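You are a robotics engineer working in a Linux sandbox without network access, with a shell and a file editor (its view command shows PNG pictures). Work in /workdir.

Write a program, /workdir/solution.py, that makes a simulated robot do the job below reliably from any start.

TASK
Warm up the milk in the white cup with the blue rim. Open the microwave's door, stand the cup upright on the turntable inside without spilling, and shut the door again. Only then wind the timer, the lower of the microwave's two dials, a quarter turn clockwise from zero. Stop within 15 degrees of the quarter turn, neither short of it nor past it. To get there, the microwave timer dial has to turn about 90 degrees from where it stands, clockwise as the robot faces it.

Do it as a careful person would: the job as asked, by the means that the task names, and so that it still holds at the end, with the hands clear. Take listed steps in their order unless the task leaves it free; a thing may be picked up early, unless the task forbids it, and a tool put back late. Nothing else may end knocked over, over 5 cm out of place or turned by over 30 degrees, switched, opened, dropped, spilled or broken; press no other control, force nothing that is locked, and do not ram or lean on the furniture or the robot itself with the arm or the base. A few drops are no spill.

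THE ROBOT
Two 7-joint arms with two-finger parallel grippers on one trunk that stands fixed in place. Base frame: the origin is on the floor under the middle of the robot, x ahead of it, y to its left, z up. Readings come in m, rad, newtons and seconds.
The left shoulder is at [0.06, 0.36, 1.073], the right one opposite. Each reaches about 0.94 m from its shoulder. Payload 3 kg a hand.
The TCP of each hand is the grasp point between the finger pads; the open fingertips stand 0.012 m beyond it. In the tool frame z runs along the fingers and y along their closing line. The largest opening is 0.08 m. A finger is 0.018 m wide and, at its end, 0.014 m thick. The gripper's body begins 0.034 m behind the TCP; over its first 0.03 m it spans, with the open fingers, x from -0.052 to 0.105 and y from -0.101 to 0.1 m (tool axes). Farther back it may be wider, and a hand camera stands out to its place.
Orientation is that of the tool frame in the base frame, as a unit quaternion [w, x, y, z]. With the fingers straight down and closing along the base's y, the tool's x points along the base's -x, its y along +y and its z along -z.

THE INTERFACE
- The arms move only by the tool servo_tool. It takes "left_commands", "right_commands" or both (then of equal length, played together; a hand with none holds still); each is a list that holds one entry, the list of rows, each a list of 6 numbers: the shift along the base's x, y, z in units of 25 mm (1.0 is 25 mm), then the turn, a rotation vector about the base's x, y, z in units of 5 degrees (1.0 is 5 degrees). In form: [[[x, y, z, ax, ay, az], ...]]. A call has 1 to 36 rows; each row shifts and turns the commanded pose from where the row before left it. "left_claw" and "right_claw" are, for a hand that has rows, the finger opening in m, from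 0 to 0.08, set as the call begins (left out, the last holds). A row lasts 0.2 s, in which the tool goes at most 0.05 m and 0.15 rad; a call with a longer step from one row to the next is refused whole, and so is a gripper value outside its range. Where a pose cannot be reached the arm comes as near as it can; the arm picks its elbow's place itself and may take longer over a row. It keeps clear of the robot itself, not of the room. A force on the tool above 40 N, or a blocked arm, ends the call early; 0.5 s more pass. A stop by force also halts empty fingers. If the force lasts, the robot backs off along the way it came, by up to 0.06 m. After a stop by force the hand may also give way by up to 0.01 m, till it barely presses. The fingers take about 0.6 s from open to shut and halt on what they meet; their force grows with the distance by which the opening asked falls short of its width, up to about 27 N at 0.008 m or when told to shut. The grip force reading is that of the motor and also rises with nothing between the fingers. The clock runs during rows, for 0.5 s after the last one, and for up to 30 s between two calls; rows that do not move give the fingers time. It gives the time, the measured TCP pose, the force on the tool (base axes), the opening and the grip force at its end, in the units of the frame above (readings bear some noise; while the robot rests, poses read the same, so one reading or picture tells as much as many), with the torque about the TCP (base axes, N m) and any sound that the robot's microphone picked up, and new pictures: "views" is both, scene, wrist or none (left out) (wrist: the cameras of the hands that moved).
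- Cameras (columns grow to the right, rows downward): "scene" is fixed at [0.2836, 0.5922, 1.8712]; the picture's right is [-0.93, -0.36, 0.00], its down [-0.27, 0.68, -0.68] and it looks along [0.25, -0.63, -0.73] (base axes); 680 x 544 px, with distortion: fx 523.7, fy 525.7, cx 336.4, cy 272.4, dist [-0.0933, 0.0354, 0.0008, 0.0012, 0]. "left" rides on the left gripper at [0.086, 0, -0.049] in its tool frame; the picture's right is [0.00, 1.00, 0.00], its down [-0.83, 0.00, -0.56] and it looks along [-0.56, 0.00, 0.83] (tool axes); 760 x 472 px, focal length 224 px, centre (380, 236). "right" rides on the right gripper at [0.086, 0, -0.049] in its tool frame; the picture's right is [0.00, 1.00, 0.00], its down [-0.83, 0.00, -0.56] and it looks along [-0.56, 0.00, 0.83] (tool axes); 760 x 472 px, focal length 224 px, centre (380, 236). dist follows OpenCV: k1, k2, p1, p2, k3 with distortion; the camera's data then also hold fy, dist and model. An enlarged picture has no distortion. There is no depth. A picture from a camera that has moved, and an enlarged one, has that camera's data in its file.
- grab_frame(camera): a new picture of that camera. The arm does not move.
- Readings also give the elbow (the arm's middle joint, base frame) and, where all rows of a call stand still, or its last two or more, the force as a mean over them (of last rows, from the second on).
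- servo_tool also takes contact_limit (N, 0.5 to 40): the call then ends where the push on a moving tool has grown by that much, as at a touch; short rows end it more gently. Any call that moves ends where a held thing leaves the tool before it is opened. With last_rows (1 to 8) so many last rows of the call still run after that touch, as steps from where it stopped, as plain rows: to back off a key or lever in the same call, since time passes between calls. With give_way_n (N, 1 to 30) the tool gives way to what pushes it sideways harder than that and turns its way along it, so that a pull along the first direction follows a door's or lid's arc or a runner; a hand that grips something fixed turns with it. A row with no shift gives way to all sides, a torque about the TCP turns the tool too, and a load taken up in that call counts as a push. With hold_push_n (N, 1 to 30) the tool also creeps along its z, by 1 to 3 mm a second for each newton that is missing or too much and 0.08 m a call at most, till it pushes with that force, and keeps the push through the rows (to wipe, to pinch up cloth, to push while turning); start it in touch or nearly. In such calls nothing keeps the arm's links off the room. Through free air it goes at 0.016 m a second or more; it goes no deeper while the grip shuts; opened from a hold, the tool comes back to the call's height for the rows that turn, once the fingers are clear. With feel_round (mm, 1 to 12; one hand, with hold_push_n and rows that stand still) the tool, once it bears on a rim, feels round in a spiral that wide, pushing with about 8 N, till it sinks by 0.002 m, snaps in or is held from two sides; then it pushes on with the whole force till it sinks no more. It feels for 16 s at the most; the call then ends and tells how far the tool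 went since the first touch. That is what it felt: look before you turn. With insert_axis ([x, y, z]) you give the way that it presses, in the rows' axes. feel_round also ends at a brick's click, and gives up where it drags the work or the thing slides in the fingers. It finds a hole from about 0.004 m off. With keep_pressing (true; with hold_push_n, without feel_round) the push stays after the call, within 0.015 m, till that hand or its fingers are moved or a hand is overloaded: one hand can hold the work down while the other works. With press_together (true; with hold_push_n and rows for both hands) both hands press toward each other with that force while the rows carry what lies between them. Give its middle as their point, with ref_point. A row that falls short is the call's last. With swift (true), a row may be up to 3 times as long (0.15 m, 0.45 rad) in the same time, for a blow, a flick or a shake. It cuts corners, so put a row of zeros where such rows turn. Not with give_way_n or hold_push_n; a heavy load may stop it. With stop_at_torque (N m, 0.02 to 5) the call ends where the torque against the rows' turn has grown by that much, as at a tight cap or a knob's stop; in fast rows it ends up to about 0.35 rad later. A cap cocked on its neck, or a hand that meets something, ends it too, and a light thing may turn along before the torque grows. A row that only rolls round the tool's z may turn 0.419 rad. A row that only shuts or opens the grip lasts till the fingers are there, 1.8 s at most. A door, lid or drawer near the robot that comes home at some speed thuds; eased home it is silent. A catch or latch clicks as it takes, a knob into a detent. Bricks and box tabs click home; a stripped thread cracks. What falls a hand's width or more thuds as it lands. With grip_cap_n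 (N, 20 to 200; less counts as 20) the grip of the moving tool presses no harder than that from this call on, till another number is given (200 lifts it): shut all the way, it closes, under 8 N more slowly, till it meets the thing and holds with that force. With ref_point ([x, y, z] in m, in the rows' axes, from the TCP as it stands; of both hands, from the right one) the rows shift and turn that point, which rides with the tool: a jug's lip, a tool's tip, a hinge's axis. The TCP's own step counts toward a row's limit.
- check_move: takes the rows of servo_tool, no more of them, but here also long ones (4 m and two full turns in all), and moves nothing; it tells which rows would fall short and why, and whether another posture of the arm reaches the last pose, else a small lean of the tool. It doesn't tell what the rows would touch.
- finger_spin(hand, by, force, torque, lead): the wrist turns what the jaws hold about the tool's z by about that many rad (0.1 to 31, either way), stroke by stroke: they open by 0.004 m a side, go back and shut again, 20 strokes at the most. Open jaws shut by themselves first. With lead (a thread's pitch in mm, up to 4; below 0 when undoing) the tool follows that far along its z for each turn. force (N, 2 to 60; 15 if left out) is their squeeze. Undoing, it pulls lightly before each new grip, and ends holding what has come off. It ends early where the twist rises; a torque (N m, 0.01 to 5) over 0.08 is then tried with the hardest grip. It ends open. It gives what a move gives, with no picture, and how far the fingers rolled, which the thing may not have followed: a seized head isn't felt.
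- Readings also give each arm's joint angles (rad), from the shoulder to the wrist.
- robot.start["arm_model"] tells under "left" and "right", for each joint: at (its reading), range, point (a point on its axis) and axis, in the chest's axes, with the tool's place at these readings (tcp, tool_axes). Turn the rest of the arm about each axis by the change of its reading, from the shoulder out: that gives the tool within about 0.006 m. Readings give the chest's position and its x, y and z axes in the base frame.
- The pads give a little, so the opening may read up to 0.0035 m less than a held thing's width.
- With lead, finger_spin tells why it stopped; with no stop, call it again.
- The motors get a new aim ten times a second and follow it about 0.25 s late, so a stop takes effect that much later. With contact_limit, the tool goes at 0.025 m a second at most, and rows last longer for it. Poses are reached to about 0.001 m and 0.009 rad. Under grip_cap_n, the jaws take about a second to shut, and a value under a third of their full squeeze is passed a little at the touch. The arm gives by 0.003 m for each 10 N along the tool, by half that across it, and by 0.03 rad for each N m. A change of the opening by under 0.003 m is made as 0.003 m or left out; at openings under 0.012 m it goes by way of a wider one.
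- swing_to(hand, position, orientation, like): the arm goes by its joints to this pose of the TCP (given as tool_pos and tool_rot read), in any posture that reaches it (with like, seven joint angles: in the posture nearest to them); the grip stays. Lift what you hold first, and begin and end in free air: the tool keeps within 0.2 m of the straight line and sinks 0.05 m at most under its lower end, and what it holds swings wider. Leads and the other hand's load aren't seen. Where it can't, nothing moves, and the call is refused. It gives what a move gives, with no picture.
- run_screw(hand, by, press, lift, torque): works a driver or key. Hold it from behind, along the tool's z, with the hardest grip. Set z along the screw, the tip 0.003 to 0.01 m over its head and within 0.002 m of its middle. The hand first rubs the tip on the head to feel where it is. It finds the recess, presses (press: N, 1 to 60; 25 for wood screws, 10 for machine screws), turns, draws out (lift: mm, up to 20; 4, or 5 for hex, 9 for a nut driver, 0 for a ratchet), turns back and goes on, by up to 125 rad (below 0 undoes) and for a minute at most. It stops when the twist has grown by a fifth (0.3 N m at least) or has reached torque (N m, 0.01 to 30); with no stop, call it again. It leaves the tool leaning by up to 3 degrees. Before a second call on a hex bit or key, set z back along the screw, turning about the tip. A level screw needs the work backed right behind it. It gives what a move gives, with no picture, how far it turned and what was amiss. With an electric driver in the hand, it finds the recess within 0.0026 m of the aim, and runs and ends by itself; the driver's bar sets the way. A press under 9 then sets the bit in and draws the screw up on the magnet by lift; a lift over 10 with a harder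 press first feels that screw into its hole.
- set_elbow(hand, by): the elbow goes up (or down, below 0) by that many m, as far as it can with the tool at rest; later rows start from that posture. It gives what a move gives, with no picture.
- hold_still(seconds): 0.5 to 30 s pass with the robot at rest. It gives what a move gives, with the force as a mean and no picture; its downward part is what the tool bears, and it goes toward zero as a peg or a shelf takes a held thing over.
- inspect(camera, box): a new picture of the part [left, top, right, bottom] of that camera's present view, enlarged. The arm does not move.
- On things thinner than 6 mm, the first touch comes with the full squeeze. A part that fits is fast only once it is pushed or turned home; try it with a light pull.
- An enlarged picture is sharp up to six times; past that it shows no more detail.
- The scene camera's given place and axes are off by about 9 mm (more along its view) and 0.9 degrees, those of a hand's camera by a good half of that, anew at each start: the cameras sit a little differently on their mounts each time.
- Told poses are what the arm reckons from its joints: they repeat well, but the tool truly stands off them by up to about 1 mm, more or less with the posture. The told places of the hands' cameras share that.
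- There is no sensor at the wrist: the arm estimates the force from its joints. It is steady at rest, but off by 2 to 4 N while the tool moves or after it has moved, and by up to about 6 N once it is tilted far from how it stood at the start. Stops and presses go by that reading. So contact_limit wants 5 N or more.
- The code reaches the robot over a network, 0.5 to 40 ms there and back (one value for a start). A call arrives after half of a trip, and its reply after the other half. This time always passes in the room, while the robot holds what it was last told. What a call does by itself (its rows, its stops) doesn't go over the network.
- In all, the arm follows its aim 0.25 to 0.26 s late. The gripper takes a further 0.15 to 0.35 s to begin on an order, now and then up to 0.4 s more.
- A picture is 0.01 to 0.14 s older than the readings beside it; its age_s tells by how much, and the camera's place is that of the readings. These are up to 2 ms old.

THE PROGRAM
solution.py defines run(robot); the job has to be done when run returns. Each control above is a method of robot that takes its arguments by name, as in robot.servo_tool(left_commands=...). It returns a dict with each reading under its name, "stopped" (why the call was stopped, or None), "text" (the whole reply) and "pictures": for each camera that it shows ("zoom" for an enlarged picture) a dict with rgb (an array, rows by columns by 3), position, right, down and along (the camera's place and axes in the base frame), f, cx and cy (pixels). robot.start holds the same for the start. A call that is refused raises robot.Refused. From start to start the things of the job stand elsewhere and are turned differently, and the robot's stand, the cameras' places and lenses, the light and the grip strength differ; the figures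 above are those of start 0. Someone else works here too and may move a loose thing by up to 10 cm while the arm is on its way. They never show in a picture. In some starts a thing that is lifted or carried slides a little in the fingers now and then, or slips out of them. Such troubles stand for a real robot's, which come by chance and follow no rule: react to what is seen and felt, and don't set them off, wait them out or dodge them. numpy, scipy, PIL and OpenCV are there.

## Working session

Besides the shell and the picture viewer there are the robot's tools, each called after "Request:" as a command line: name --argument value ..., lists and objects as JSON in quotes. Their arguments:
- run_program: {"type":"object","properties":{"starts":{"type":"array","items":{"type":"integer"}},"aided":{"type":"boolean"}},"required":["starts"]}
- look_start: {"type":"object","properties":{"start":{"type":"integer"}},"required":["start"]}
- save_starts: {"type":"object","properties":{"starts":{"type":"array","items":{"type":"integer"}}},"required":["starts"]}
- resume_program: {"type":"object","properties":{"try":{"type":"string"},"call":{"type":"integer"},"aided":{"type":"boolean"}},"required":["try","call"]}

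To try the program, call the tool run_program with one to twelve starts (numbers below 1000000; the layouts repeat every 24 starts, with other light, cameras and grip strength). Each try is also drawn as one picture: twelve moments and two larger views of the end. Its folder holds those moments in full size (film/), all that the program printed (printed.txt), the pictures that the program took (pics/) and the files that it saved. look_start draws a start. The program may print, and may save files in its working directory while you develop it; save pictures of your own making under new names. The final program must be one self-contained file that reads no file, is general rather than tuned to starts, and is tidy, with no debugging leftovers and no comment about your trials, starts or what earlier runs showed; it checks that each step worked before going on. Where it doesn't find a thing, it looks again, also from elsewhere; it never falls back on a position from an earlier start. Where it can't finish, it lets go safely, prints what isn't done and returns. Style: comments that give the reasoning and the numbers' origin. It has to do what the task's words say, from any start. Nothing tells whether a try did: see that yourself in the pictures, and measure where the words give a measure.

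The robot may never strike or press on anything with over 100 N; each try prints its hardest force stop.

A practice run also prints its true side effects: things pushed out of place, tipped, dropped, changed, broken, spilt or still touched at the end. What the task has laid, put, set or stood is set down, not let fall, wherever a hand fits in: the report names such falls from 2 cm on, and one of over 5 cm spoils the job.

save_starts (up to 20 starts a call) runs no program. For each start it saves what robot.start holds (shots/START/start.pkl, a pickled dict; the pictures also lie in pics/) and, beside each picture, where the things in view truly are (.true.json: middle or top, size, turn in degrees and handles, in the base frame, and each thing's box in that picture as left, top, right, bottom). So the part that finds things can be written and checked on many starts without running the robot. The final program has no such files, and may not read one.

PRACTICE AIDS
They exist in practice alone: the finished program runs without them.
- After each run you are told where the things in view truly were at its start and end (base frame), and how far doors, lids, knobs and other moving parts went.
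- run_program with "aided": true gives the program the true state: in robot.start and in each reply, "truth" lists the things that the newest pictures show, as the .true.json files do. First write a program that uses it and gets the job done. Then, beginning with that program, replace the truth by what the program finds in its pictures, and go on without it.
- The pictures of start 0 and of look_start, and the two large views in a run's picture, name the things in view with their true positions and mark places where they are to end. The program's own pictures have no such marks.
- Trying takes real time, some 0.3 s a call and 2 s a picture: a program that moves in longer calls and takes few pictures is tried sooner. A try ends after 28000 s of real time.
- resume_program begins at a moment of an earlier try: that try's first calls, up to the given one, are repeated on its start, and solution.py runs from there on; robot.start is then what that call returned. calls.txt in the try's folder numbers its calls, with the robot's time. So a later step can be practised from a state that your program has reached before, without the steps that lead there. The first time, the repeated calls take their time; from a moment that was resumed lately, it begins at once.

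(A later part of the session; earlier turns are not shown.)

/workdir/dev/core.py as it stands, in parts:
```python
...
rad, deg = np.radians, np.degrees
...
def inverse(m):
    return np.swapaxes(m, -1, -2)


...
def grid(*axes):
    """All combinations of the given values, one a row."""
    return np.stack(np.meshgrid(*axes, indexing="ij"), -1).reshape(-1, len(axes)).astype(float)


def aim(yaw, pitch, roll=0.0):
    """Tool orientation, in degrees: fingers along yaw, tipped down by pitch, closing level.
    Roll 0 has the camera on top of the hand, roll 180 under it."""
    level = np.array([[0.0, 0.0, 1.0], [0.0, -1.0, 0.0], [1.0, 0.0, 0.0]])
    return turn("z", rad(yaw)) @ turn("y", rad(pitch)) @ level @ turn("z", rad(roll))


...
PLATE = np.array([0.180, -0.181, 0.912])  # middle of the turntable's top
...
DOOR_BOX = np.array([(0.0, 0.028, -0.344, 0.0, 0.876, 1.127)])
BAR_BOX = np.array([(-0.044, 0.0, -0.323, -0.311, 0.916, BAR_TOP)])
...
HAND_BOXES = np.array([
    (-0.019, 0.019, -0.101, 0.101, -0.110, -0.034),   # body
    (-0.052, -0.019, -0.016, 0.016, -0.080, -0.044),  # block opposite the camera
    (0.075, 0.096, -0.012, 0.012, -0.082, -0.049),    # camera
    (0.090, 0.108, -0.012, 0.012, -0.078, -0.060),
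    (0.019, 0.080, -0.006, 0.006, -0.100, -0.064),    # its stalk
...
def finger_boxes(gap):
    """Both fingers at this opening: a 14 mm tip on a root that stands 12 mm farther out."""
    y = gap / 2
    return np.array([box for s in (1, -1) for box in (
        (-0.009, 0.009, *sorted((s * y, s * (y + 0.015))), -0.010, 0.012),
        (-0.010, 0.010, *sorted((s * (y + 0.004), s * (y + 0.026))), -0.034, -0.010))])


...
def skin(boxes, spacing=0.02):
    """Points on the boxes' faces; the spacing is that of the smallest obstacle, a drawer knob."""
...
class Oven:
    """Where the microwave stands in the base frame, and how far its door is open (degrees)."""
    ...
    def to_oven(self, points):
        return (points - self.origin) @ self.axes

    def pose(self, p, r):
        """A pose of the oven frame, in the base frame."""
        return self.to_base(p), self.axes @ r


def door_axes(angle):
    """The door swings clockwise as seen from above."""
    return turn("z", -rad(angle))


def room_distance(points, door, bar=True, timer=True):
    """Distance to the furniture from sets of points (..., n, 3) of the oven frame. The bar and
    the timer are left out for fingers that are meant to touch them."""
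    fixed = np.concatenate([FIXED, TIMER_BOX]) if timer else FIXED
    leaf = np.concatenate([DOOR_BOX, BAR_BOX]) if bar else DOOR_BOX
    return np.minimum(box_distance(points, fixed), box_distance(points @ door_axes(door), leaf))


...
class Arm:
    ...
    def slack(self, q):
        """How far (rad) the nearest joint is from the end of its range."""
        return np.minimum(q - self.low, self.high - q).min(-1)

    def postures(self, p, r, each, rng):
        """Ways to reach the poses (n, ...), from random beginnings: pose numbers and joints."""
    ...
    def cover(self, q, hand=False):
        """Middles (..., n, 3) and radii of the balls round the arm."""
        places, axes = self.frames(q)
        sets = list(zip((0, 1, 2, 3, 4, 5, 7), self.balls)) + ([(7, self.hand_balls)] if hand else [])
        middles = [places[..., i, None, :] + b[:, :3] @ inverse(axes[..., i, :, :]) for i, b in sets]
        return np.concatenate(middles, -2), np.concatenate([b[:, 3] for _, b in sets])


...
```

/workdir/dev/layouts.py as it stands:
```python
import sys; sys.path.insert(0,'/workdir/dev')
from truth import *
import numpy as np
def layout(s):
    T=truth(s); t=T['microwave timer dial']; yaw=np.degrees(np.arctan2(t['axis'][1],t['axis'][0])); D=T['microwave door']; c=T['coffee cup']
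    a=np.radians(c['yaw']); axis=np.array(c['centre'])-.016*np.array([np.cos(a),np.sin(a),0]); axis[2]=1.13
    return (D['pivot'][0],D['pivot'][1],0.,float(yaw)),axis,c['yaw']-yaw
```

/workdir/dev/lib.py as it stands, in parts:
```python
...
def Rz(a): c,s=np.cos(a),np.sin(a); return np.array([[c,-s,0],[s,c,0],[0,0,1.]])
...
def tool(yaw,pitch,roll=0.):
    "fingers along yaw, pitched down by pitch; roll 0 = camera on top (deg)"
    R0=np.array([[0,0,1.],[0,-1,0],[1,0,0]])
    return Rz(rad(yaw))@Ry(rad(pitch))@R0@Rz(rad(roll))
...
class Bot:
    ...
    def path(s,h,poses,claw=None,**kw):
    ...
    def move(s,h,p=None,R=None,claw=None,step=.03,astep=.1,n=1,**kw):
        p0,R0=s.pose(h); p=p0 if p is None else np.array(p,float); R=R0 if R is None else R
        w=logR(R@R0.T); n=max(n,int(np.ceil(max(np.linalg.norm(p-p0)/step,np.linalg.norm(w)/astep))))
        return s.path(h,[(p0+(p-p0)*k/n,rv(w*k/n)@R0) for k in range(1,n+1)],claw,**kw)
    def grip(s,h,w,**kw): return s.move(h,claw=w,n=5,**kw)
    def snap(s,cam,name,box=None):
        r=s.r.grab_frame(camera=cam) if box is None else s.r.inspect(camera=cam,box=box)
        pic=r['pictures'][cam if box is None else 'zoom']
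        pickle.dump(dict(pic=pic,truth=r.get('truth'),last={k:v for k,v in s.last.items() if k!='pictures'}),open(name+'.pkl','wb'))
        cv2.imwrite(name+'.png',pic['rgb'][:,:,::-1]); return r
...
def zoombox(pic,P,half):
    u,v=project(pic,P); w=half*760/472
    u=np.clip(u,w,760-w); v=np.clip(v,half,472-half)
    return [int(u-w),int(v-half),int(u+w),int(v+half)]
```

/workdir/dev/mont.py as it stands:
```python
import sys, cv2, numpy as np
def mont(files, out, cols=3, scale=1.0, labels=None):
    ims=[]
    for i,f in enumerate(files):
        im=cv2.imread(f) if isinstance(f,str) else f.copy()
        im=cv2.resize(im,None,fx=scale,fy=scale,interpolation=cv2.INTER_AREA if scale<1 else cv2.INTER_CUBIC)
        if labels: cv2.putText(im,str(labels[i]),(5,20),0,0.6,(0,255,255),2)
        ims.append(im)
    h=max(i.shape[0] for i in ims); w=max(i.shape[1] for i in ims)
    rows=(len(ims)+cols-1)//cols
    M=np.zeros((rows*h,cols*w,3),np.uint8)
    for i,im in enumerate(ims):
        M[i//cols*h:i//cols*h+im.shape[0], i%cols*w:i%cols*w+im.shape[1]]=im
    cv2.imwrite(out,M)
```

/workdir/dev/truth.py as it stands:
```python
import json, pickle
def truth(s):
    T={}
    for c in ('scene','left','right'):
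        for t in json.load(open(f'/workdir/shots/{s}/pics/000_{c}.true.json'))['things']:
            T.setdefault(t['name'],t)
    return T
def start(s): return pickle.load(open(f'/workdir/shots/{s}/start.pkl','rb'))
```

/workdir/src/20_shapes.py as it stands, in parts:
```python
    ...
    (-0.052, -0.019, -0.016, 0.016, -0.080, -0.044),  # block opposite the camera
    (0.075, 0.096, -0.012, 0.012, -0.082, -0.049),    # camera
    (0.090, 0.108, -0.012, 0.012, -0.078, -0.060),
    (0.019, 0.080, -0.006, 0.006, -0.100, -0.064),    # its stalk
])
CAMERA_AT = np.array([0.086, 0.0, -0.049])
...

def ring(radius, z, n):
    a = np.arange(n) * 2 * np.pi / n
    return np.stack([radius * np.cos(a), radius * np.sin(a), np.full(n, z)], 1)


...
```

```bash
cd /workdir; cat > dev/viz.py <<'E'
import cv2, numpy as np
def view(C,O,arms,door,sc=600):
    "top, side(x-z), front(y-z) views in the oven frame; arms=[(Arm,q)]"
    ims=[]
    for ax,lo,hi in (((1,0),(.6,.4),(-.7,-.9)),((0,2),(-.8,1.75),(.4,.6)),((1,2),(.5,1.75),(-.7,.6))):
        lo,hi=np.array(lo),np.array(hi); sz=(np.abs(hi-lo)*sc).astype(int)
        im=np.full((sz[1],sz[0],3),255,np.uint8)
        f=lambda P:((np.asarray(P)[...,ax]-lo)/(hi-lo)*sz).astype(np.int32)
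        def box(b,R,col):
            c=C.grid(b[:2],b[2:4],b[4:])@R.T
            cv2.polylines(im,[cv2.convexHull(np.ascontiguousarray(f(c)))],True,col,1)
        for b in C.FIXED: box(b,np.eye(3),(150,150,150))
        for b in (C.DOOR_BOX[0],C.BAR_BOX[0]): box(b,C.door_axes(door),(0,0,255))
        for A,q in arms:
            m,r=A.cover(q,True); m=O.to_oven(m); d=C.room_distance(m,door)-r
            for a,b,e in zip(f(m),r,d): cv2.circle(im,tuple(map(int,a)),int(b*sc),(0,0,255) if e<.005 else (200,100,0),1)
        ims.append(im)
    H=max(i.shape[0] for i in ims)
    return np.hstack([np.vstack([i,np.full((H-i.shape[0],i.shape[1],3),255,np.uint8)]) for i in ims])
E
python3 -c "
import sys,time; sys.path.insert(0,'dev')
import core as C
from core import *; from layouts import *; from viz import *
np.set_printoptions(precision=2,suppress=True,linewidth=160)
rng=np.random.default_rng(0)
hp=skin(np.concatenate([HAND_BOXES,finger_boxes(.08)]))
ims=[]
for s in (16,15):
    o,cup,hd=layout(s); O=Oven(*o); st=start(s); A=Arm('left',st)
    for short in (0.03,.05,.07,.085):
      for pitch in (15,25,35):
        G=grid(np.arange(-40,41,10),(pitch,),np.arange(-60,61,20))
        r=aim(G[:,0],G[:,1]); p=PLATE+np.c_[-short*np.cos(rad(G[:,2])),short*np.sin(rad(G[:,2])),np.full(len(G),.055)]
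        c=room_distance(p[:,None]+hp@inverse(r),100).min(1); k=c>.008
        G,p,r=G[k],p[k],r[k]
        i,q=A.postures(*O.pose(p,r),100,rng)
        m,rr=A.cover(q); c=(room_distance(O.to_oven(m),100)-rr).min(1); sc=np.minimum(c,A.slack(q)*.15)
        b=sc.argmax(); print(s,short,'%.3f/%.2f %s n=%d'%(c[b],A.slack(q)[b],G[i[b]],(sc>.015).sum()),q[b])
        if s==16 and short==.07 and pitch in (15,25): ims.append(view(C,O,[(A,q[b])],100,450))
cv2.imwrite('dev/m1.png',np.vstack(ims))
"
```

```text
16 0.03 -0.004/0.79 [20. 15.  0.] n=0 [ 0.53  0.94 -0.46  1.28 -1.12  1.08 -1.08]Traceback (most recent call last):
  File "<string>", line 19, in <module>
    b=sc.argmax(); print(s,short,'%.3f/%.2f %s n=%d'%(c[b],A.slack(q)[b],G[i[b]],(sc>.015).sum()),q[b])
ValueError: attempt to get argmax of an empty sequence
```

View /workdir/dev/m1.png

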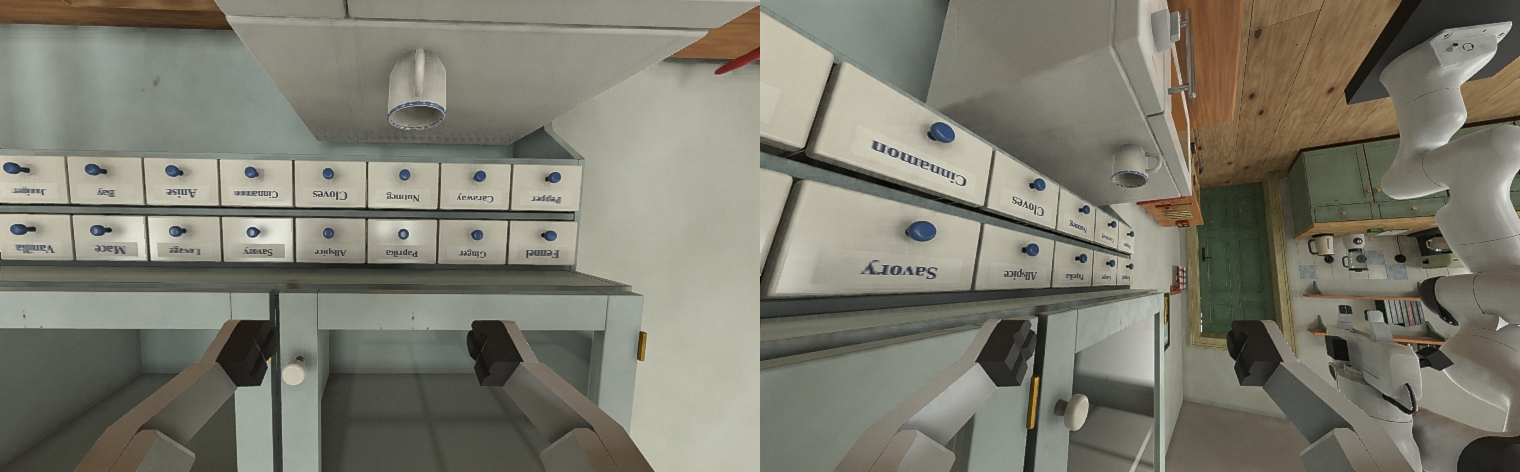

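```bash
cd /workdir; python3 - <<'E'
import re
s=open('src/20_shapes.py').read()
s=s.replace('''    (0.075, 0.096, -0.012, 0.012, -0.082, -0.049),    # camera
    (0.090, 0.108, -0.012, 0.012, -0.078, -0.060),
    (0.019, 0.080, -0.006, 0.006, -0.100, -0.064),    # its stalk
])''','''    (0.019, 0.080, -0.006, 0.006, -0.098, -0.064),    # the camera's stalk
])
CAMERA_CORNERS = np.array([(x, y, z) for y in (-0.013, 0, 0.013) for x, z in (
    (0.091, -0.049), (0.100, -0.058), (0.108, -0.067), (0.090, -0.083), (0.074, -0.064))])''')
s=s.replace('''def ring(radius''','''def hand_skin(gap):
    return np.concatenate([skin(HAND_BOXES), skin(finger_boxes(gap)), CAMERA_CORNERS])


def ring(radius''')
open('src/20_shapes.py','w').write(s)
E
cat src/10_base.py src/20_shapes.py src/30_arm.py > dev/core.py; cat > dev/t1.py <<'E'
import sys,time; sys.path.insert(0,'dev')
import core as C
from core import *; from layouts import *; from viz import *
np.set_printoptions(precision=2,suppress=True,linewidth=160)
rng=np.random.default_rng(0)
hp=hand_skin(.08)
ims=[]
for s in (16,15):
    o,cup,hd=layout(s); O=Oven(*o); st=start(s); A=Arm('left',st)
    for short in (0.03,.05,.07,.085):
      for pitch in (15,25,35):
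        G=grid(np.arange(-40,41,10),(pitch,),np.arange(-60,61,20))
        r=aim(G[:,0],G[:,1]); p=PLATE+np.c_[-short*np.cos(rad(G[:,2])),short*np.sin(rad(G[:,2])),np.full(len(G),.05)]
        c=room_distance(p[:,None]+hp@inverse(r),100).min(1); k=c>.008
        G,p,r=G[k],p[k],r[k]
        i,q=A.postures(*O.pose(p,r),100,rng)
        m,rr=A.cover(q); c=(room_distance(O.to_oven(m),100)-rr).min(1); sc=np.minimum(c,A.slack(q)*.15)
        b=sc.argmax(); print(s,short,'%.3f/%.2f %s n=%d'%(c[b],A.slack(q)[b],G[i[b]],(sc>.015).sum()),q[b])
        if s==16 and short==.07 and pitch in (15,25): ims.append(view(C,O,[(A,q[b])],100,450))
cv2.imwrite('dev/m1.png',np.vstack(ims))
E
python3 dev/t1.py
```

```text
16 0.03 -0.005/0.74 [30. 15. 40.] n=0 [ 0.36  0.99 -0.2   1.13 -1.2   1.34 -1.08]
16 0.03 -0.000/0.76 [30. 25. 20.] n=0 [ 0.39  0.96 -0.28  1.12 -0.98  1.25 -1.18]
16 0.03 -0.004/0.79 [10. 35.  0.] n=0 [ 0.72  0.93 -0.81  1.46 -0.48  0.61 -1.54]
16 0.05 0.005/0.57 [10. 15.  0.] n=0 [ 0.97  1.16 -1.1   1.55 -0.63  0.57 -1.21]
16 0.05 0.006/0.81 [30. 25. 20.] n=0 [ 0.51  0.92 -0.41  1.24 -0.9   1.19 -1.16]
16 0.05 0.004/0.88 [20. 35.  0.] n=0 [ 0.53  0.84 -0.47  1.35 -0.76  0.93 -1.32]
16 0.07 0.012/0.68 [20. 15. 20.] n=0 [ 0.94  1.05 -0.97  1.53 -0.71  0.83 -1.14]
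16 0.07 0.014/0.67 [20. 25. 20.] n=0 [-2.19 -1.04  2.13  1.56 -0.46  0.75 -1.35]
16 0.07 0.016/0.85 [20. 35.  0.] n=1 [ 0.73  0.88 -0.71  1.43 -0.56  0.86 -1.38]
16 0.085 0.016/0.64 [20. 15.  0.] n=2 [ 0.97  1.09 -0.98  1.47 -0.64  0.88 -1.18]
16 0.085 0.023/0.15 [10. 25.  0.] n=20 [-1.94 -1.58  1.69  1.63  0.63  0.6  -2.03]
16 0.085 0.019/0.23 [ 0. 35.  0.] n=39 [ 1.2   1.5  -1.41  1.67  0.98  0.53 -2.48]
15 0.03 0.023/0.90 [30. 15. 40.] n=37 [ 0.71  0.83 -0.59  1.56 -1.01  1.15 -0.98]
15 0.03 0.014/0.87 [20. 25.  0.] n=0 [ 0.91  0.85 -0.88  1.68 -0.75  0.78 -1.17]
15 0.03 -0.002/0.30 [ 0. 35.  0.] n=0 [ 1.24  1.43 -1.37  1.83  1.05  0.43 -2.61]
15 0.05 0.029/0.91 [30. 15. 40.] n=71 [ 0.82  0.82 -0.71  1.65 -0.95  1.1  -0.97]
15 0.05 0.029/0.71 [20. 25. 20.] n=75 [-2.11 -0.86  2.15  1.79 -0.69  0.72 -1.18]
15 0.05 0.009/0.30 [ 0. 35.  0.] n=0 [-1.84 -1.43  1.77  1.88  1.04  0.43 -2.59]
15 0.07 0.031/0.68 [10. 15.  0.] n=160 [ 1.23  1.04 -1.19  1.89 -0.77  0.52 -1.05]
15 0.07 0.034/0.63 [10. 25.  0.] n=170 [ 1.26  1.1  -1.25  1.93 -0.27  0.41 -1.47]
15 0.07 0.020/0.60 [ 0. 35.  0.] n=100 [ 1.29  1.13 -1.25  1.99  0.43  0.25 -2.2 ]
15 0.085 0.040/0.64 [20. 15. 20.] n=128 [-1.86 -1.08  1.93  1.91 -0.56  0.67 -1.15]
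15 0.085 0.039/0.62 [20. 25. 20.] n=195 [-1.84 -1.1   1.88  1.94 -0.21  0.59 -1.44]
15 0.085 0.029/0.32 [ 0. 35.  0.] n=148 [ 1.39  1.4  -1.37  1.96  0.99  0.42 -2.54]
```

View /workdir/dev/m1.png

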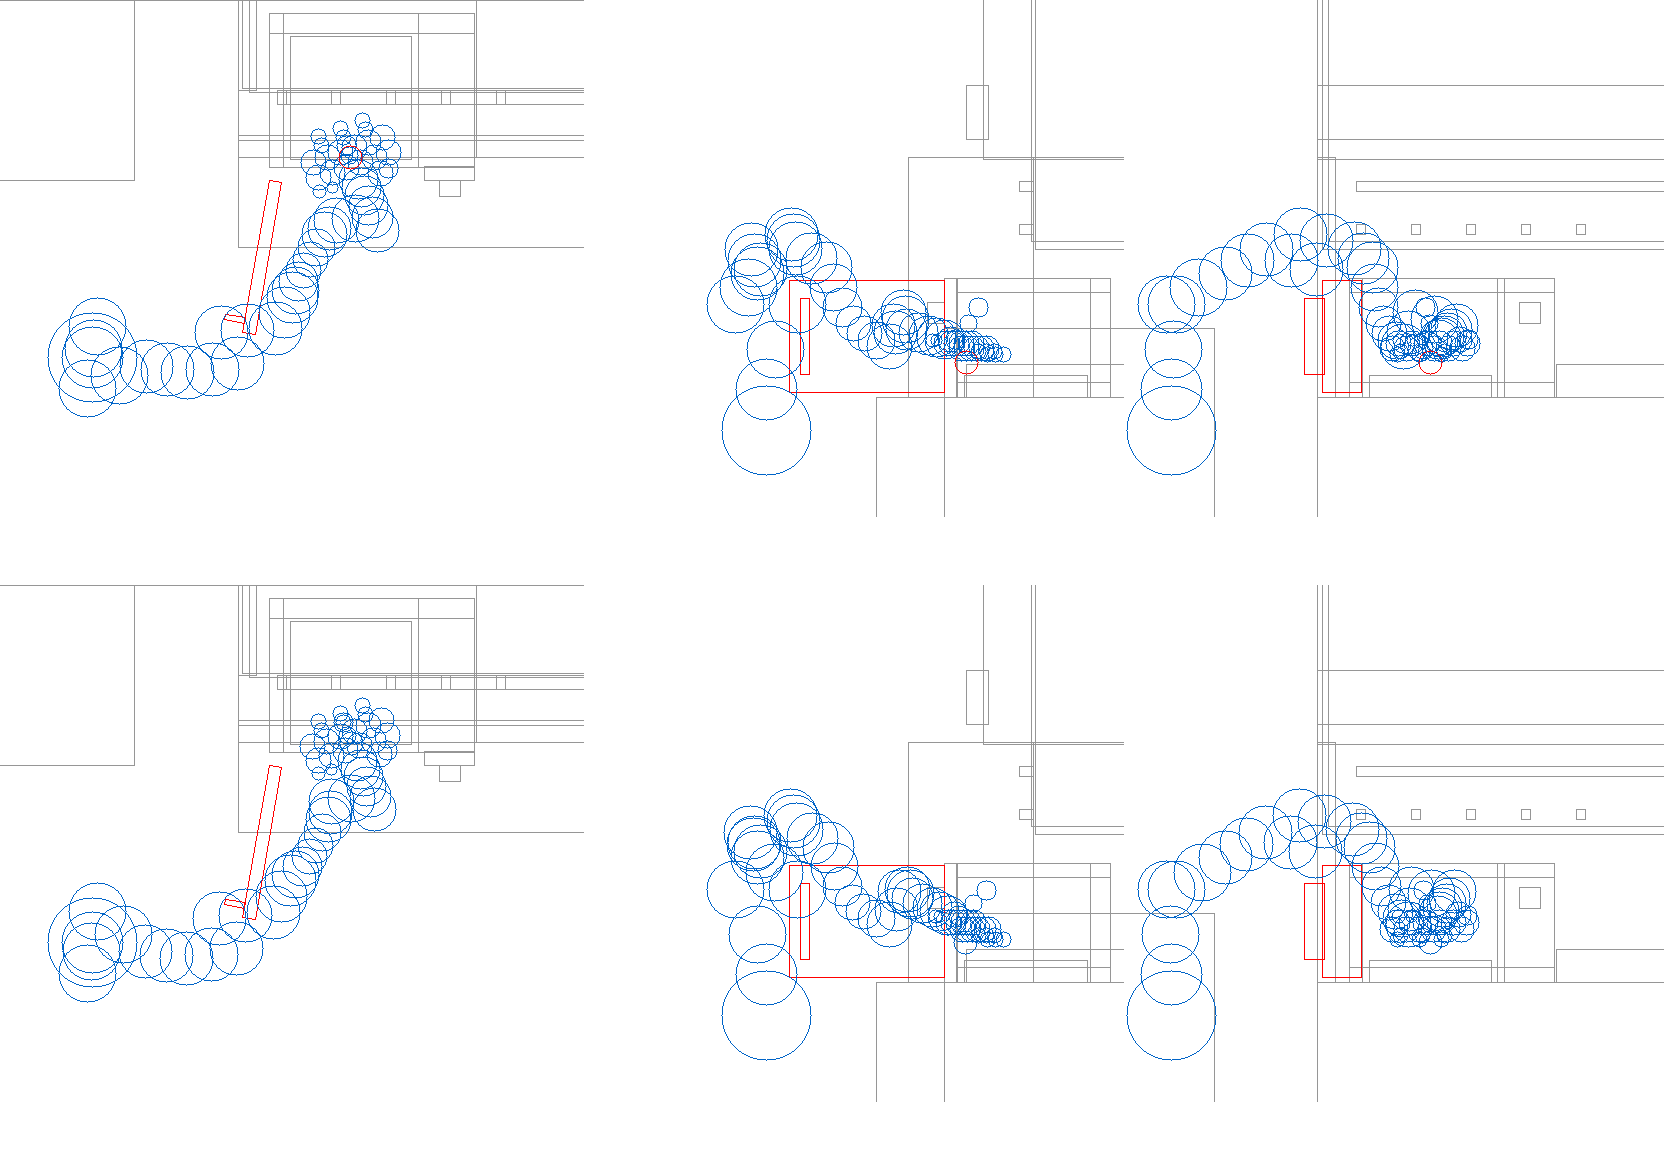

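```bash
cd /workdir; cat > dev/t1.py <<'E'
import sys,time; sys.path.insert(0,'dev')
import core as C
from core import *; from layouts import *; from viz import *
np.set_printoptions(precision=2,suppress=True,linewidth=160)
rng=np.random.default_rng(0)
hp=hand_skin(.08)
for s in (16,1):
    o,cup,hd=layout(s); O=Oven(*o); st=start(s); A=Arm('left',st)
    for short in (.06,.08):
        G=grid(np.arange(-40,41,10),(18,26),np.arange(-60,61,20))
        r=aim(G[:,0],G[:,1]); p=PLATE+np.c_[-short*np.cos(rad(G[:,2])),short*np.sin(rad(G[:,2])),np.full(len(G),.05)]
        c=room_distance(p[:,None]+hp@inverse(r),100).min(1); k=c>.008
        G,p,r=G[k],p[k],r[k]
        i,q=A.postures(*O.pose(p,r),100,rng)
        m,rr=A.cover(q)
        for door in (60,70,80,90,95,100):
            ch=room_distance(p[:,None]+hp@inverse(r),door).min(1)
            c=(room_distance(O.to_oven(m),door)-rr).min(1); sc=np.minimum(np.minimum(c,A.slack(q)*.15),ch[i]*3)
            b=sc.argmax(); print(s,short,door,'%.3f/%.2f %s n=%d'%(c[b],A.slack(q)[b],G[i[b]],(sc>.015).sum()),q[b])
E
python3 dev/t1.py
```

```text
16 0.06 60 -0.015/0.49 [-40.  26. -60.] n=0 [ 0.61  1.05 -0.66  1.17  2.37 -0.02  1.41]
16 0.06 70 -0.019/0.30 [-40.  26. -40.] n=0 [-2.45 -1.    2.4   1.28  2.56  0.02  1.25]
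16 0.06 80 -0.010/0.30 [-40.  26. -40.] n=0 [-2.45 -1.    2.4   1.28  2.56  0.02  1.25]
16 0.06 90 -0.004/0.71 [30. 26.  0.] n=0 [ 0.67  1.02 -0.67  1.2  -0.63  1.14 -1.26]
16 0.06 95 0.004/0.72 [40. 26. 20.] n=0 [ 0.44  1.01 -0.31  1.04 -0.84  1.43 -1.15]
16 0.06 100 0.010/0.10 [ 0. 26. 20.] n=0 [-1.97 -1.63  1.7   1.69  1.03  0.41 -2.46]
16 0.08 60 -0.011/0.06 [-30.  26. -40.] n=0 [ 0.67  1.13 -0.77  1.02  2.8  -0.26  1.17]
16 0.08 70 -0.012/0.27 [-40.  26. -40.] n=0 [ 0.71  1.01 -0.73  1.25  2.59 -0.01  1.24]
16 0.08 80 -0.005/0.20 [-40.  26. -40.] n=0 [ 0.68  1.   -0.7   1.24  2.66 -0.03  1.13]
16 0.08 90 -0.000/0.71 [40. 26. 20.] n=0 [ 0.68  1.02 -0.67  1.19 -0.56  1.31 -1.21]
16 0.08 95 0.009/0.58 [30. 26. 20.] n=0 [-2.28 -1.01  2.26  1.42 -0.49  1.01 -1.28]
16 0.08 100 0.017/0.13 [10. 26. 20.] n=13 [-1.92 -1.6   1.68  1.7   0.75  0.57 -2.15]
1 0.06 60 -0.030/0.22 [-40.  26. -40.] n=0 [ 0.64  1.14 -0.42  0.88  2.26 -0.35  1.45]
1 0.06 70 -0.019/0.22 [-40.  26. -40.] n=0 [ 0.64  1.14 -0.42  0.88  2.26 -0.35  1.45]
1 0.06 80 -0.020/0.23 [-40.  26. -40.] n=0 [ 0.65  1.17 -0.52  0.81  2.54 -0.35  1.24]
1 0.06 90 -0.026/0.20 [-40.  26. -20.] n=0 [-2.32 -1.11  2.41  1.06  2.66 -0.22  1.26]
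1 0.06 95 -0.028/0.20 [-40.  26. -20.] n=0 [-2.32 -1.11  2.41  1.06  2.66 -0.22  1.26]
1 0.06 100 -0.028/0.20 [-40.  26. -20.] n=0 [-2.32 -1.11  2.41  1.06  2.66 -0.22  1.26]
1 0.08 60 -0.027/0.07 [-40.  26. -40.] n=0 [ 0.49  1.14 -0.03  0.85  1.79 -0.5   1.62]
1 0.08 70 -0.023/0.14 [-40.  18. -40.] n=0 [ 0.9   1.34 -1.18  0.92 -2.72 -0.21  0.76]
1 0.08 80 -0.025/0.22 [-40.  26. -20.] n=0 [-2.29 -1.12  2.4   1.07  2.64 -0.24  1.31]
1 0.08 90 -0.019/0.05 [-40.  26. -20.] n=0 [-2.27 -1.15  2.18  1.04 -2.81 -0.25  0.6 ]
1 0.08 95 -0.019/0.05 [-40.  26. -20.] n=0 [-2.27 -1.15  2.18  1.04 -2.81 -0.25  0.6 ]
1 0.08 100 -0.019/0.05 [-40.  26. -20.] n=0 [-2.27 -1.15  2.18  1.04 -2.81 -0.25  0.6 ]
```

```bash
cd /workdir
cat > dev/e4.py <<'E'
def run(robot):
    b=Bot(robot); h='right'; R=tool(-10,20)
    b.move(h,[.62,.03,1.0],R,claw=0.0)
    b.move(h,[.66,.03,.965],R)
    def probe(p,d,n):
        b.move(h,p,R,step=.015)
        b.move(h,np.array(p)+d,R,n=n,contact_limit=5)
        b.move(h,p,R,step=.015)
    b.move(h,[.70,.03,.945],tool(-10,0)); 
    r=b.snap(h,'p0'); b.snap(h,'p0z',zoombox(r['pictures'][h],np.array([.76,.037,.912]),60))
    R=tool(-10,35)
    probe([.737,.037,.945],[0,0,-.02],20)
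    probe([.75,.037,.945],[0,0,-.02],20)
    probe([.78,.037,.945],[0,0,-.025],25)
    R=tool(-10,20)
    probe([.80,.037,.965],[0,0,.02],20)
    b.move(h,[.62,.03,.965],R,claw=.08)
    b.move(h,[.62,.0,1.22],R)
    ax=np.array([.7778,-.0518,1.13]); R=tool(-50,15); d=Rz(rad(-50))@[1,0,0]
    b.move(h,ax-d*.10+[0,0,.08],R)
    b.snap(h,'g0'); b.snap(h,'pad',[200,300,330,400])
    for hT in (.064,.061):
        b.move(h,ax-d*.004+[0,0,hT],R,step=.01,contact_limit=6)
        b.grip(h,0); b.snap(h,'g1')
        b.move(h,ax-d*.004+[0,0,hT+.005],R,n=4); 
        b.move(h,ax-d*.024+[0,0,hT+.005],R,n=4); r=b.snap('scene','g2'); print([t for t in r['truth'] if 'cup' in t['name']])
        b.move(h,ax-d*.004+[0,0,hT+.005],R,n=4); b.move(h,ax-d*.004+[0,0,hT-.003],R,n=8,contact_limit=5)
        b.grip(h,.08); r=b.snap('scene','g3'); print([t for t in r['truth'] if 'cup' in t['name']])
    b.move(h,ax-d*.10+[0,0,.08],R)
E
cat dev/lib.py dev/e4.py > solution.py
```

```text
(no output)
```

Request:
resume_program --try "005_start0" --call 25 --aided true

```text
start 0: the program ran to its end; ended at 101 s after 43 calls; force stops 0; side effects: none; picture: runs/007_start0/film.png
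truly, at the start (base frame, m): microwave door middle [0.706, 0.046, 1.001], turned to 0.0 degrees (shut 0.0, open 100.0); coffee cup middle [0.762, -0.054, 1.16], turned -172.0 degrees; microwave timer dial middle [0.678, -0.184, 0.957], turned to 0.0 degrees (shut 0.0, open 300.0); microwave power dial middle [0.678, -0.184, 1.054], turned to 180.0 degrees (shut 0.0, open 180.0)
truly, at the end (base frame, m): microwave door middle [0.52, 0.209, 1.001], turned to 91.8 degrees (shut 0.0, open 100.0); coffee cup middle [0.762, -0.052, 1.16], turned -172.0 degrees; microwave timer dial middle [0.678, -0.184, 0.957], turned to 0.0 degrees (shut 0.0, open 300.0); caraway drawer middle [0.933, 0.069, 1.245], slid to 0.0 (shut 0.0, open 0.117); nutmeg drawer middle [0.933, -0.053, 1.245], slid to 0.0 (shut 0.0, open 0.117); spice tin lid middle [0.938, -0.053, 1.255], turned -90.0 degrees; ginger drawer middle [0.933, 0.069, 1.34], slid to 0.0 (shut 0.0, open 0.117); microwave power dial middle [0.678, -0.184, 1.054], turned to 180.0 degrees (shut 0.0, open 180.0); paprika drawer middle [0.933, -0.053, 1.34], slid to 0.0 (shut 0.0, open 0.117); pepper drawer middle [0.933, 0.191, 1.245], slid to 0.0 (shut 0.0, open 0.117); spice tin lid middle [0.938, 0.191, 1.255], turned -90.0 degrees; cloves drawer middle [0.933, -0.175, 1.245], slid to 0.0 (shut 0.0, open 0.117); fennel drawer middle [0.933, 0.191, 1.34], slid to 0.0 (shut 0.0, open 0.117); allspice drawer middle [0.933, -0.175, 1.34], slid to 0.0 (shut 0.0, open 0.117); cake plate middle [0.929, -0.105, 1.428], turned -178.0 degrees; dinner plate middle [0.948, 0.12, 1.428], turned 178.0 degrees
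truly, parts that move: microwave door turns from 0 (shut) to 100 (open) degrees: 0 at the start, 0 to 91.8 on the way, 91.8 at the end; microwave timer dial turns from 0 (shut) to 300 (open) degrees: 0 at the start, 0 to 0 on the way, 0 at the end; microwave power dial turns from 0 (shut) to 180 (open) degrees: 180 at the start, 180 to 180 on the way, 180 at the end; nutmeg drawer slides from 0 (shut) to 117 (open) mm: 0 at the start, 0 to 0 on the way, 0 at the end; caraway drawer slides from 0 (shut) to 117 (open) mm: 0 at the start, 0 to 0 on the way, 0 at the end; paprika drawer slides from 0 (shut) to 117 (open) mm: 0 at the start, 0 to 0 on the way, 0 at the end; microwave turntable turns from 0 (shut) to 90 (open) degrees: 0 at the start, -0.1 to 0 on the way, -0.1 at the end; cloves drawer slides from 0 (shut) to 117 (open) mm: 0 at the start, 0 to 0 on the way, 0 at the end
[1.8, 2.7, -1.6] T [0.23, -0.11, -0.51] gap 0.0674 27.0 stop None None
servo t 87.0 right [0.7752, -0.0483, 1.1945] q [0.59, 0.721, 0.124, 1.044, -1.391, 1.525, -1.382] F [4.2, 0.7, 0.8] T [0.41, -0.03, -0.59] gap 0.0674 27.3 stop stopped in row 8 (right hand): the force on the tool changed by as much as was asked; the commanded pose now lies on the row's line, as far along as the tool got None
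servo t 88.7 right [0.7751, -0.0483, 1.1945] q [0.59, 0.723, 0.124, 1.038, -1.389, 1.527, -1.393] F [3.2, 1.1, 1.9] T [0.5, 0.11, -0.61] gap 0.08 0.1 stop None None
[{'name': 'coffee cup', 'centre': [0.762, -0.052, 1.16], 'size': [0.097, 0.065, 0.06], 'yaw': -172.0, 'tilt': 0, 'foot_top_z': [1.13, 1.19]}]
servo t 89.4 right [0.7752, -0.0488, 1.1911] q [0.592, 0.721, 0.12, 1.056, -1.398, 1.524, -1.374] F [1.2, 1.5, 0.1] T [0.34, -0.01, -0.44] gap 0.08 0.1 stop None None
servo t 91.3 right [0.7753, -0.0487, 1.1911] q [0.592, 0.721, 0.12, 1.056, -1.398, 1.522, -1.374] F [1.4, 1.5, 0.3] T [0.31, 0.01, -0.43] gap 0.0674 26.7 stop None None
servo t 92.6 right [0.7753, -0.0495, 1.1952] q [0.586, 0.709, 0.124, 1.063, -1.393, 1.511, -1.379] F [2.3, 0.6, -3.7] T [0.1, -0.18, -0.43] gap 0.0674 26.7 stop None None
servo t 93.9 right [0.7626, -0.0328, 1.1968] q [0.621, 0.721, 0.124, 1.04, -1.393, 1.559, -1.389] F [1.1, 0.2, -3.5] T [0.16, -0.2, -0.34] gap 0.0674 27.5 stop None None
[{'name': 'coffee cup', 'centre': [0.749, -0.036, 1.166], 'size': [0.097, 0.065, 0.06], 'yaw': -172.0, 'tilt': 0, 'foot_top_z': [1.135, 1.196]}]
servo t 95.3 right [0.7752, -0.0495, 1.1959] q [0.592, 0.716, 0.119, 1.049, -1.388, 1.52, -1.382] F [0.4, 1.3, -1.7] T [0.23, -0.04, -0.38] gap 0.0674 26.6 stop None None
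servo t 97.5 right [0.7752, -0.0488, 1.191] q [0.595, 0.719, 0.113, 1.058, -1.395, 1.52, -1.375] F [3.5, 1.3, 0.5] T [0.14, -0.12, -0.41] gap 0.0674 27.1 stop stopped in row 8 (right hand): the force on the tool changed by as much as was asked; the commanded pose now lies on the row's line, as far along as the tool got None
servo t 99.2 right [0.7752, -0.0488, 1.191] q [0.595, 0.719, 0.113, 1.058, -1.395, 1.52, -1.374] F [3.3, 1.7, 0.0] T [0.17, -0.14, -0.43] gap 0.08 0.1 stop None None
[{'name': 'coffee cup', 'centre': [0.762, -0.052, 1.16], 'size': [0.097, 0.065, 0.06], 'yaw': -172.0, 'tilt': 0, 'foot_top_z': [1.13, 1.19]}]
servo t 100.6 right [0.7144, 0.0243, 1.2101] q [0.735, 0.742, 0.131, 0.974, -1.381, 1.676, -1.396] F [2.4, -0.1, 1.3] T [0.35, 0.12, -0.46] gap 0.08 0.1 stop None None
```

```bash
cd /workdir/runs/007_start0; sed 's/ q \[[^]]*\]//; s/T \[[^]]*\]//' printed.txt | cut -c1-150 | head -28;  python3 -c "
import sys; sys.path.insert(0,'/workdir/dev')
from mont import mont
mont(['p0z.png','pad.png','g0.png','g1.png'],'/workdir/dev/m1.png',2,.8)
"
```

```text
servo t 39.3 right [0.6188, 0.03, 0.9997] F [2.7, 2.3, 0.0]  gap 0.0 20.9 stop None None
servo t 40.2 right [0.6607, 0.0293, 0.9656] F [3.3, 1.2, 0.0]  gap 0.0 20.9 stop None None
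servo t 41.7 right [0.6999, 0.0308, 0.945] F [4.1, 2.3, -1.1]  gap 0.0 21.0 stop None None
servo t 43.6 right [0.7372, 0.0372, 0.9451] F [1.5, -1.6, -0.4]  gap 0.0 21.0 stop None None
servo t 48.4 right [0.7373, 0.0366, 0.9262] F [0.4, 2.3, 2.6]  gap 0.0 21.0 stop stopped in row 20 (right hand): the force on the tool changed by as m
servo t 49.3 right [0.7365, 0.0372, 0.9456] F [3.0, 1.3, 1.3]  gap 0.0 21.2 stop None None
servo t 50.0 right [0.7506, 0.0372, 0.944] F [4.0, -0.3, 1.7]  gap 0.0 21.0 stop None None
servo t 55.0 right [0.7503, 0.0371, 0.9264] F [1.5, 1.2, 2.0]  gap 0.0 21.0 stop stopped in row 20 (right hand): the force on the tool changed by as m
servo t 55.9 right [0.7502, 0.0367, 0.9452] F [1.8, 0.1, 0.1]  gap 0.0 21.2 stop None None
servo t 56.8 right [0.7796, 0.0369, 0.9445] F [2.1, 1.7, -1.9]  gap 0.0 21.0 stop None None
servo t 61.5 right [0.78, 0.037, 0.9263] F [1.4, 1.5, 1.5]  gap 0.0 21.0 stop stopped in row 21 (right hand): the force on the tool changed by as much
servo t 62.4 right [0.7798, 0.0373, 0.9454] F [2.0, 2.3, 0.6]  gap 0.0 21.3 stop None None
servo t 63.6 right [0.8, 0.0369, 0.9643] F [2.1, 2.2, -1.6]  gap 0.0 21.4 stop None None
servo t 67.4 right [0.8005, 0.0365, 0.9761] F [2.8, 2.1, -1.3]  gap 0.0 20.8 stop stopped in row 16 (right hand): the force on the tool changed by as 
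servo t 68.1 right [0.7992, 0.0369, 0.9656] F [4.1, 2.1, 0.4]  gap 0.0 20.9 stop None None
servo t 69.9 right [0.6204, 0.0302, 0.9647] F [5.0, 1.6, 0.2]  gap 0.0795 0.1 stop None None
servo t 72.2 right [0.6204, -0.0003, 1.2203] F [4.3, 2.1, 0.3]  gap 0.0795 0.1 stop None None
servo t 74.5 right [0.7126, 0.0243, 1.2091] F [2.9, 1.5, -0.3]  gap 0.0795 0.0 stop None None
servo t 79.0 right [0.7764, -0.0485, 1.1943] F [2.9, 2.3, 1.4]  gap 0.0795 0.1 stop None None
servo t 80.9 right [0.7762, -0.0488, 1.1944] F [2.5, 1.7, 0.8]  gap 0.0674 26.8 stop None None
servo t 82.2 right [0.7757, -0.0477, 1.1979] F [2.8, 1.9, -2.0]  gap 0.0674 27.0 stop None None
servo t 83.5 right [0.7617, -0.0344, 1.1996] F [1.8, 1.9, -1.3]  gap 0.0674 26.9 stop None None
[{'name': 'coffee cup', 'centre': [0.749, -0.038, 1.166], 'size': [0.097, 0.065, 0.06], 'yaw': -172.0, 'tilt': 0, 'foot_top_z': [1.135, 1.196]}]
servo t 84.8 right [0.7757, -0.049, 1.199] F [1.8, 2.7, -1.6]  gap 0.0674 27.0 stop None None
servo t 87.0 right [0.7752, -0.0483, 1.1945] F [4.2, 0.7, 0.8]  gap 0.0674 27.3 stop stopped in row 8 (right hand): the force on the tool changed by a
servo t 88.7 right [0.7751, -0.0483, 1.1945] F [3.2, 1.1, 1.9]  gap 0.08 0.1 stop None None
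[{'name': 'coffee cup', 'centre': [0.762, -0.052, 1.16], 'size': [0.097, 0.065, 0.06], 'yaw': -172.0, 'tilt': 0, 'foot_top_z': [1.13, 1.19]}]
servo t 89.4 right [0.7752, -0.0488, 1.1911] F [1.2, 1.5, 0.1]  gap 0.08 0.1 stop None None
```

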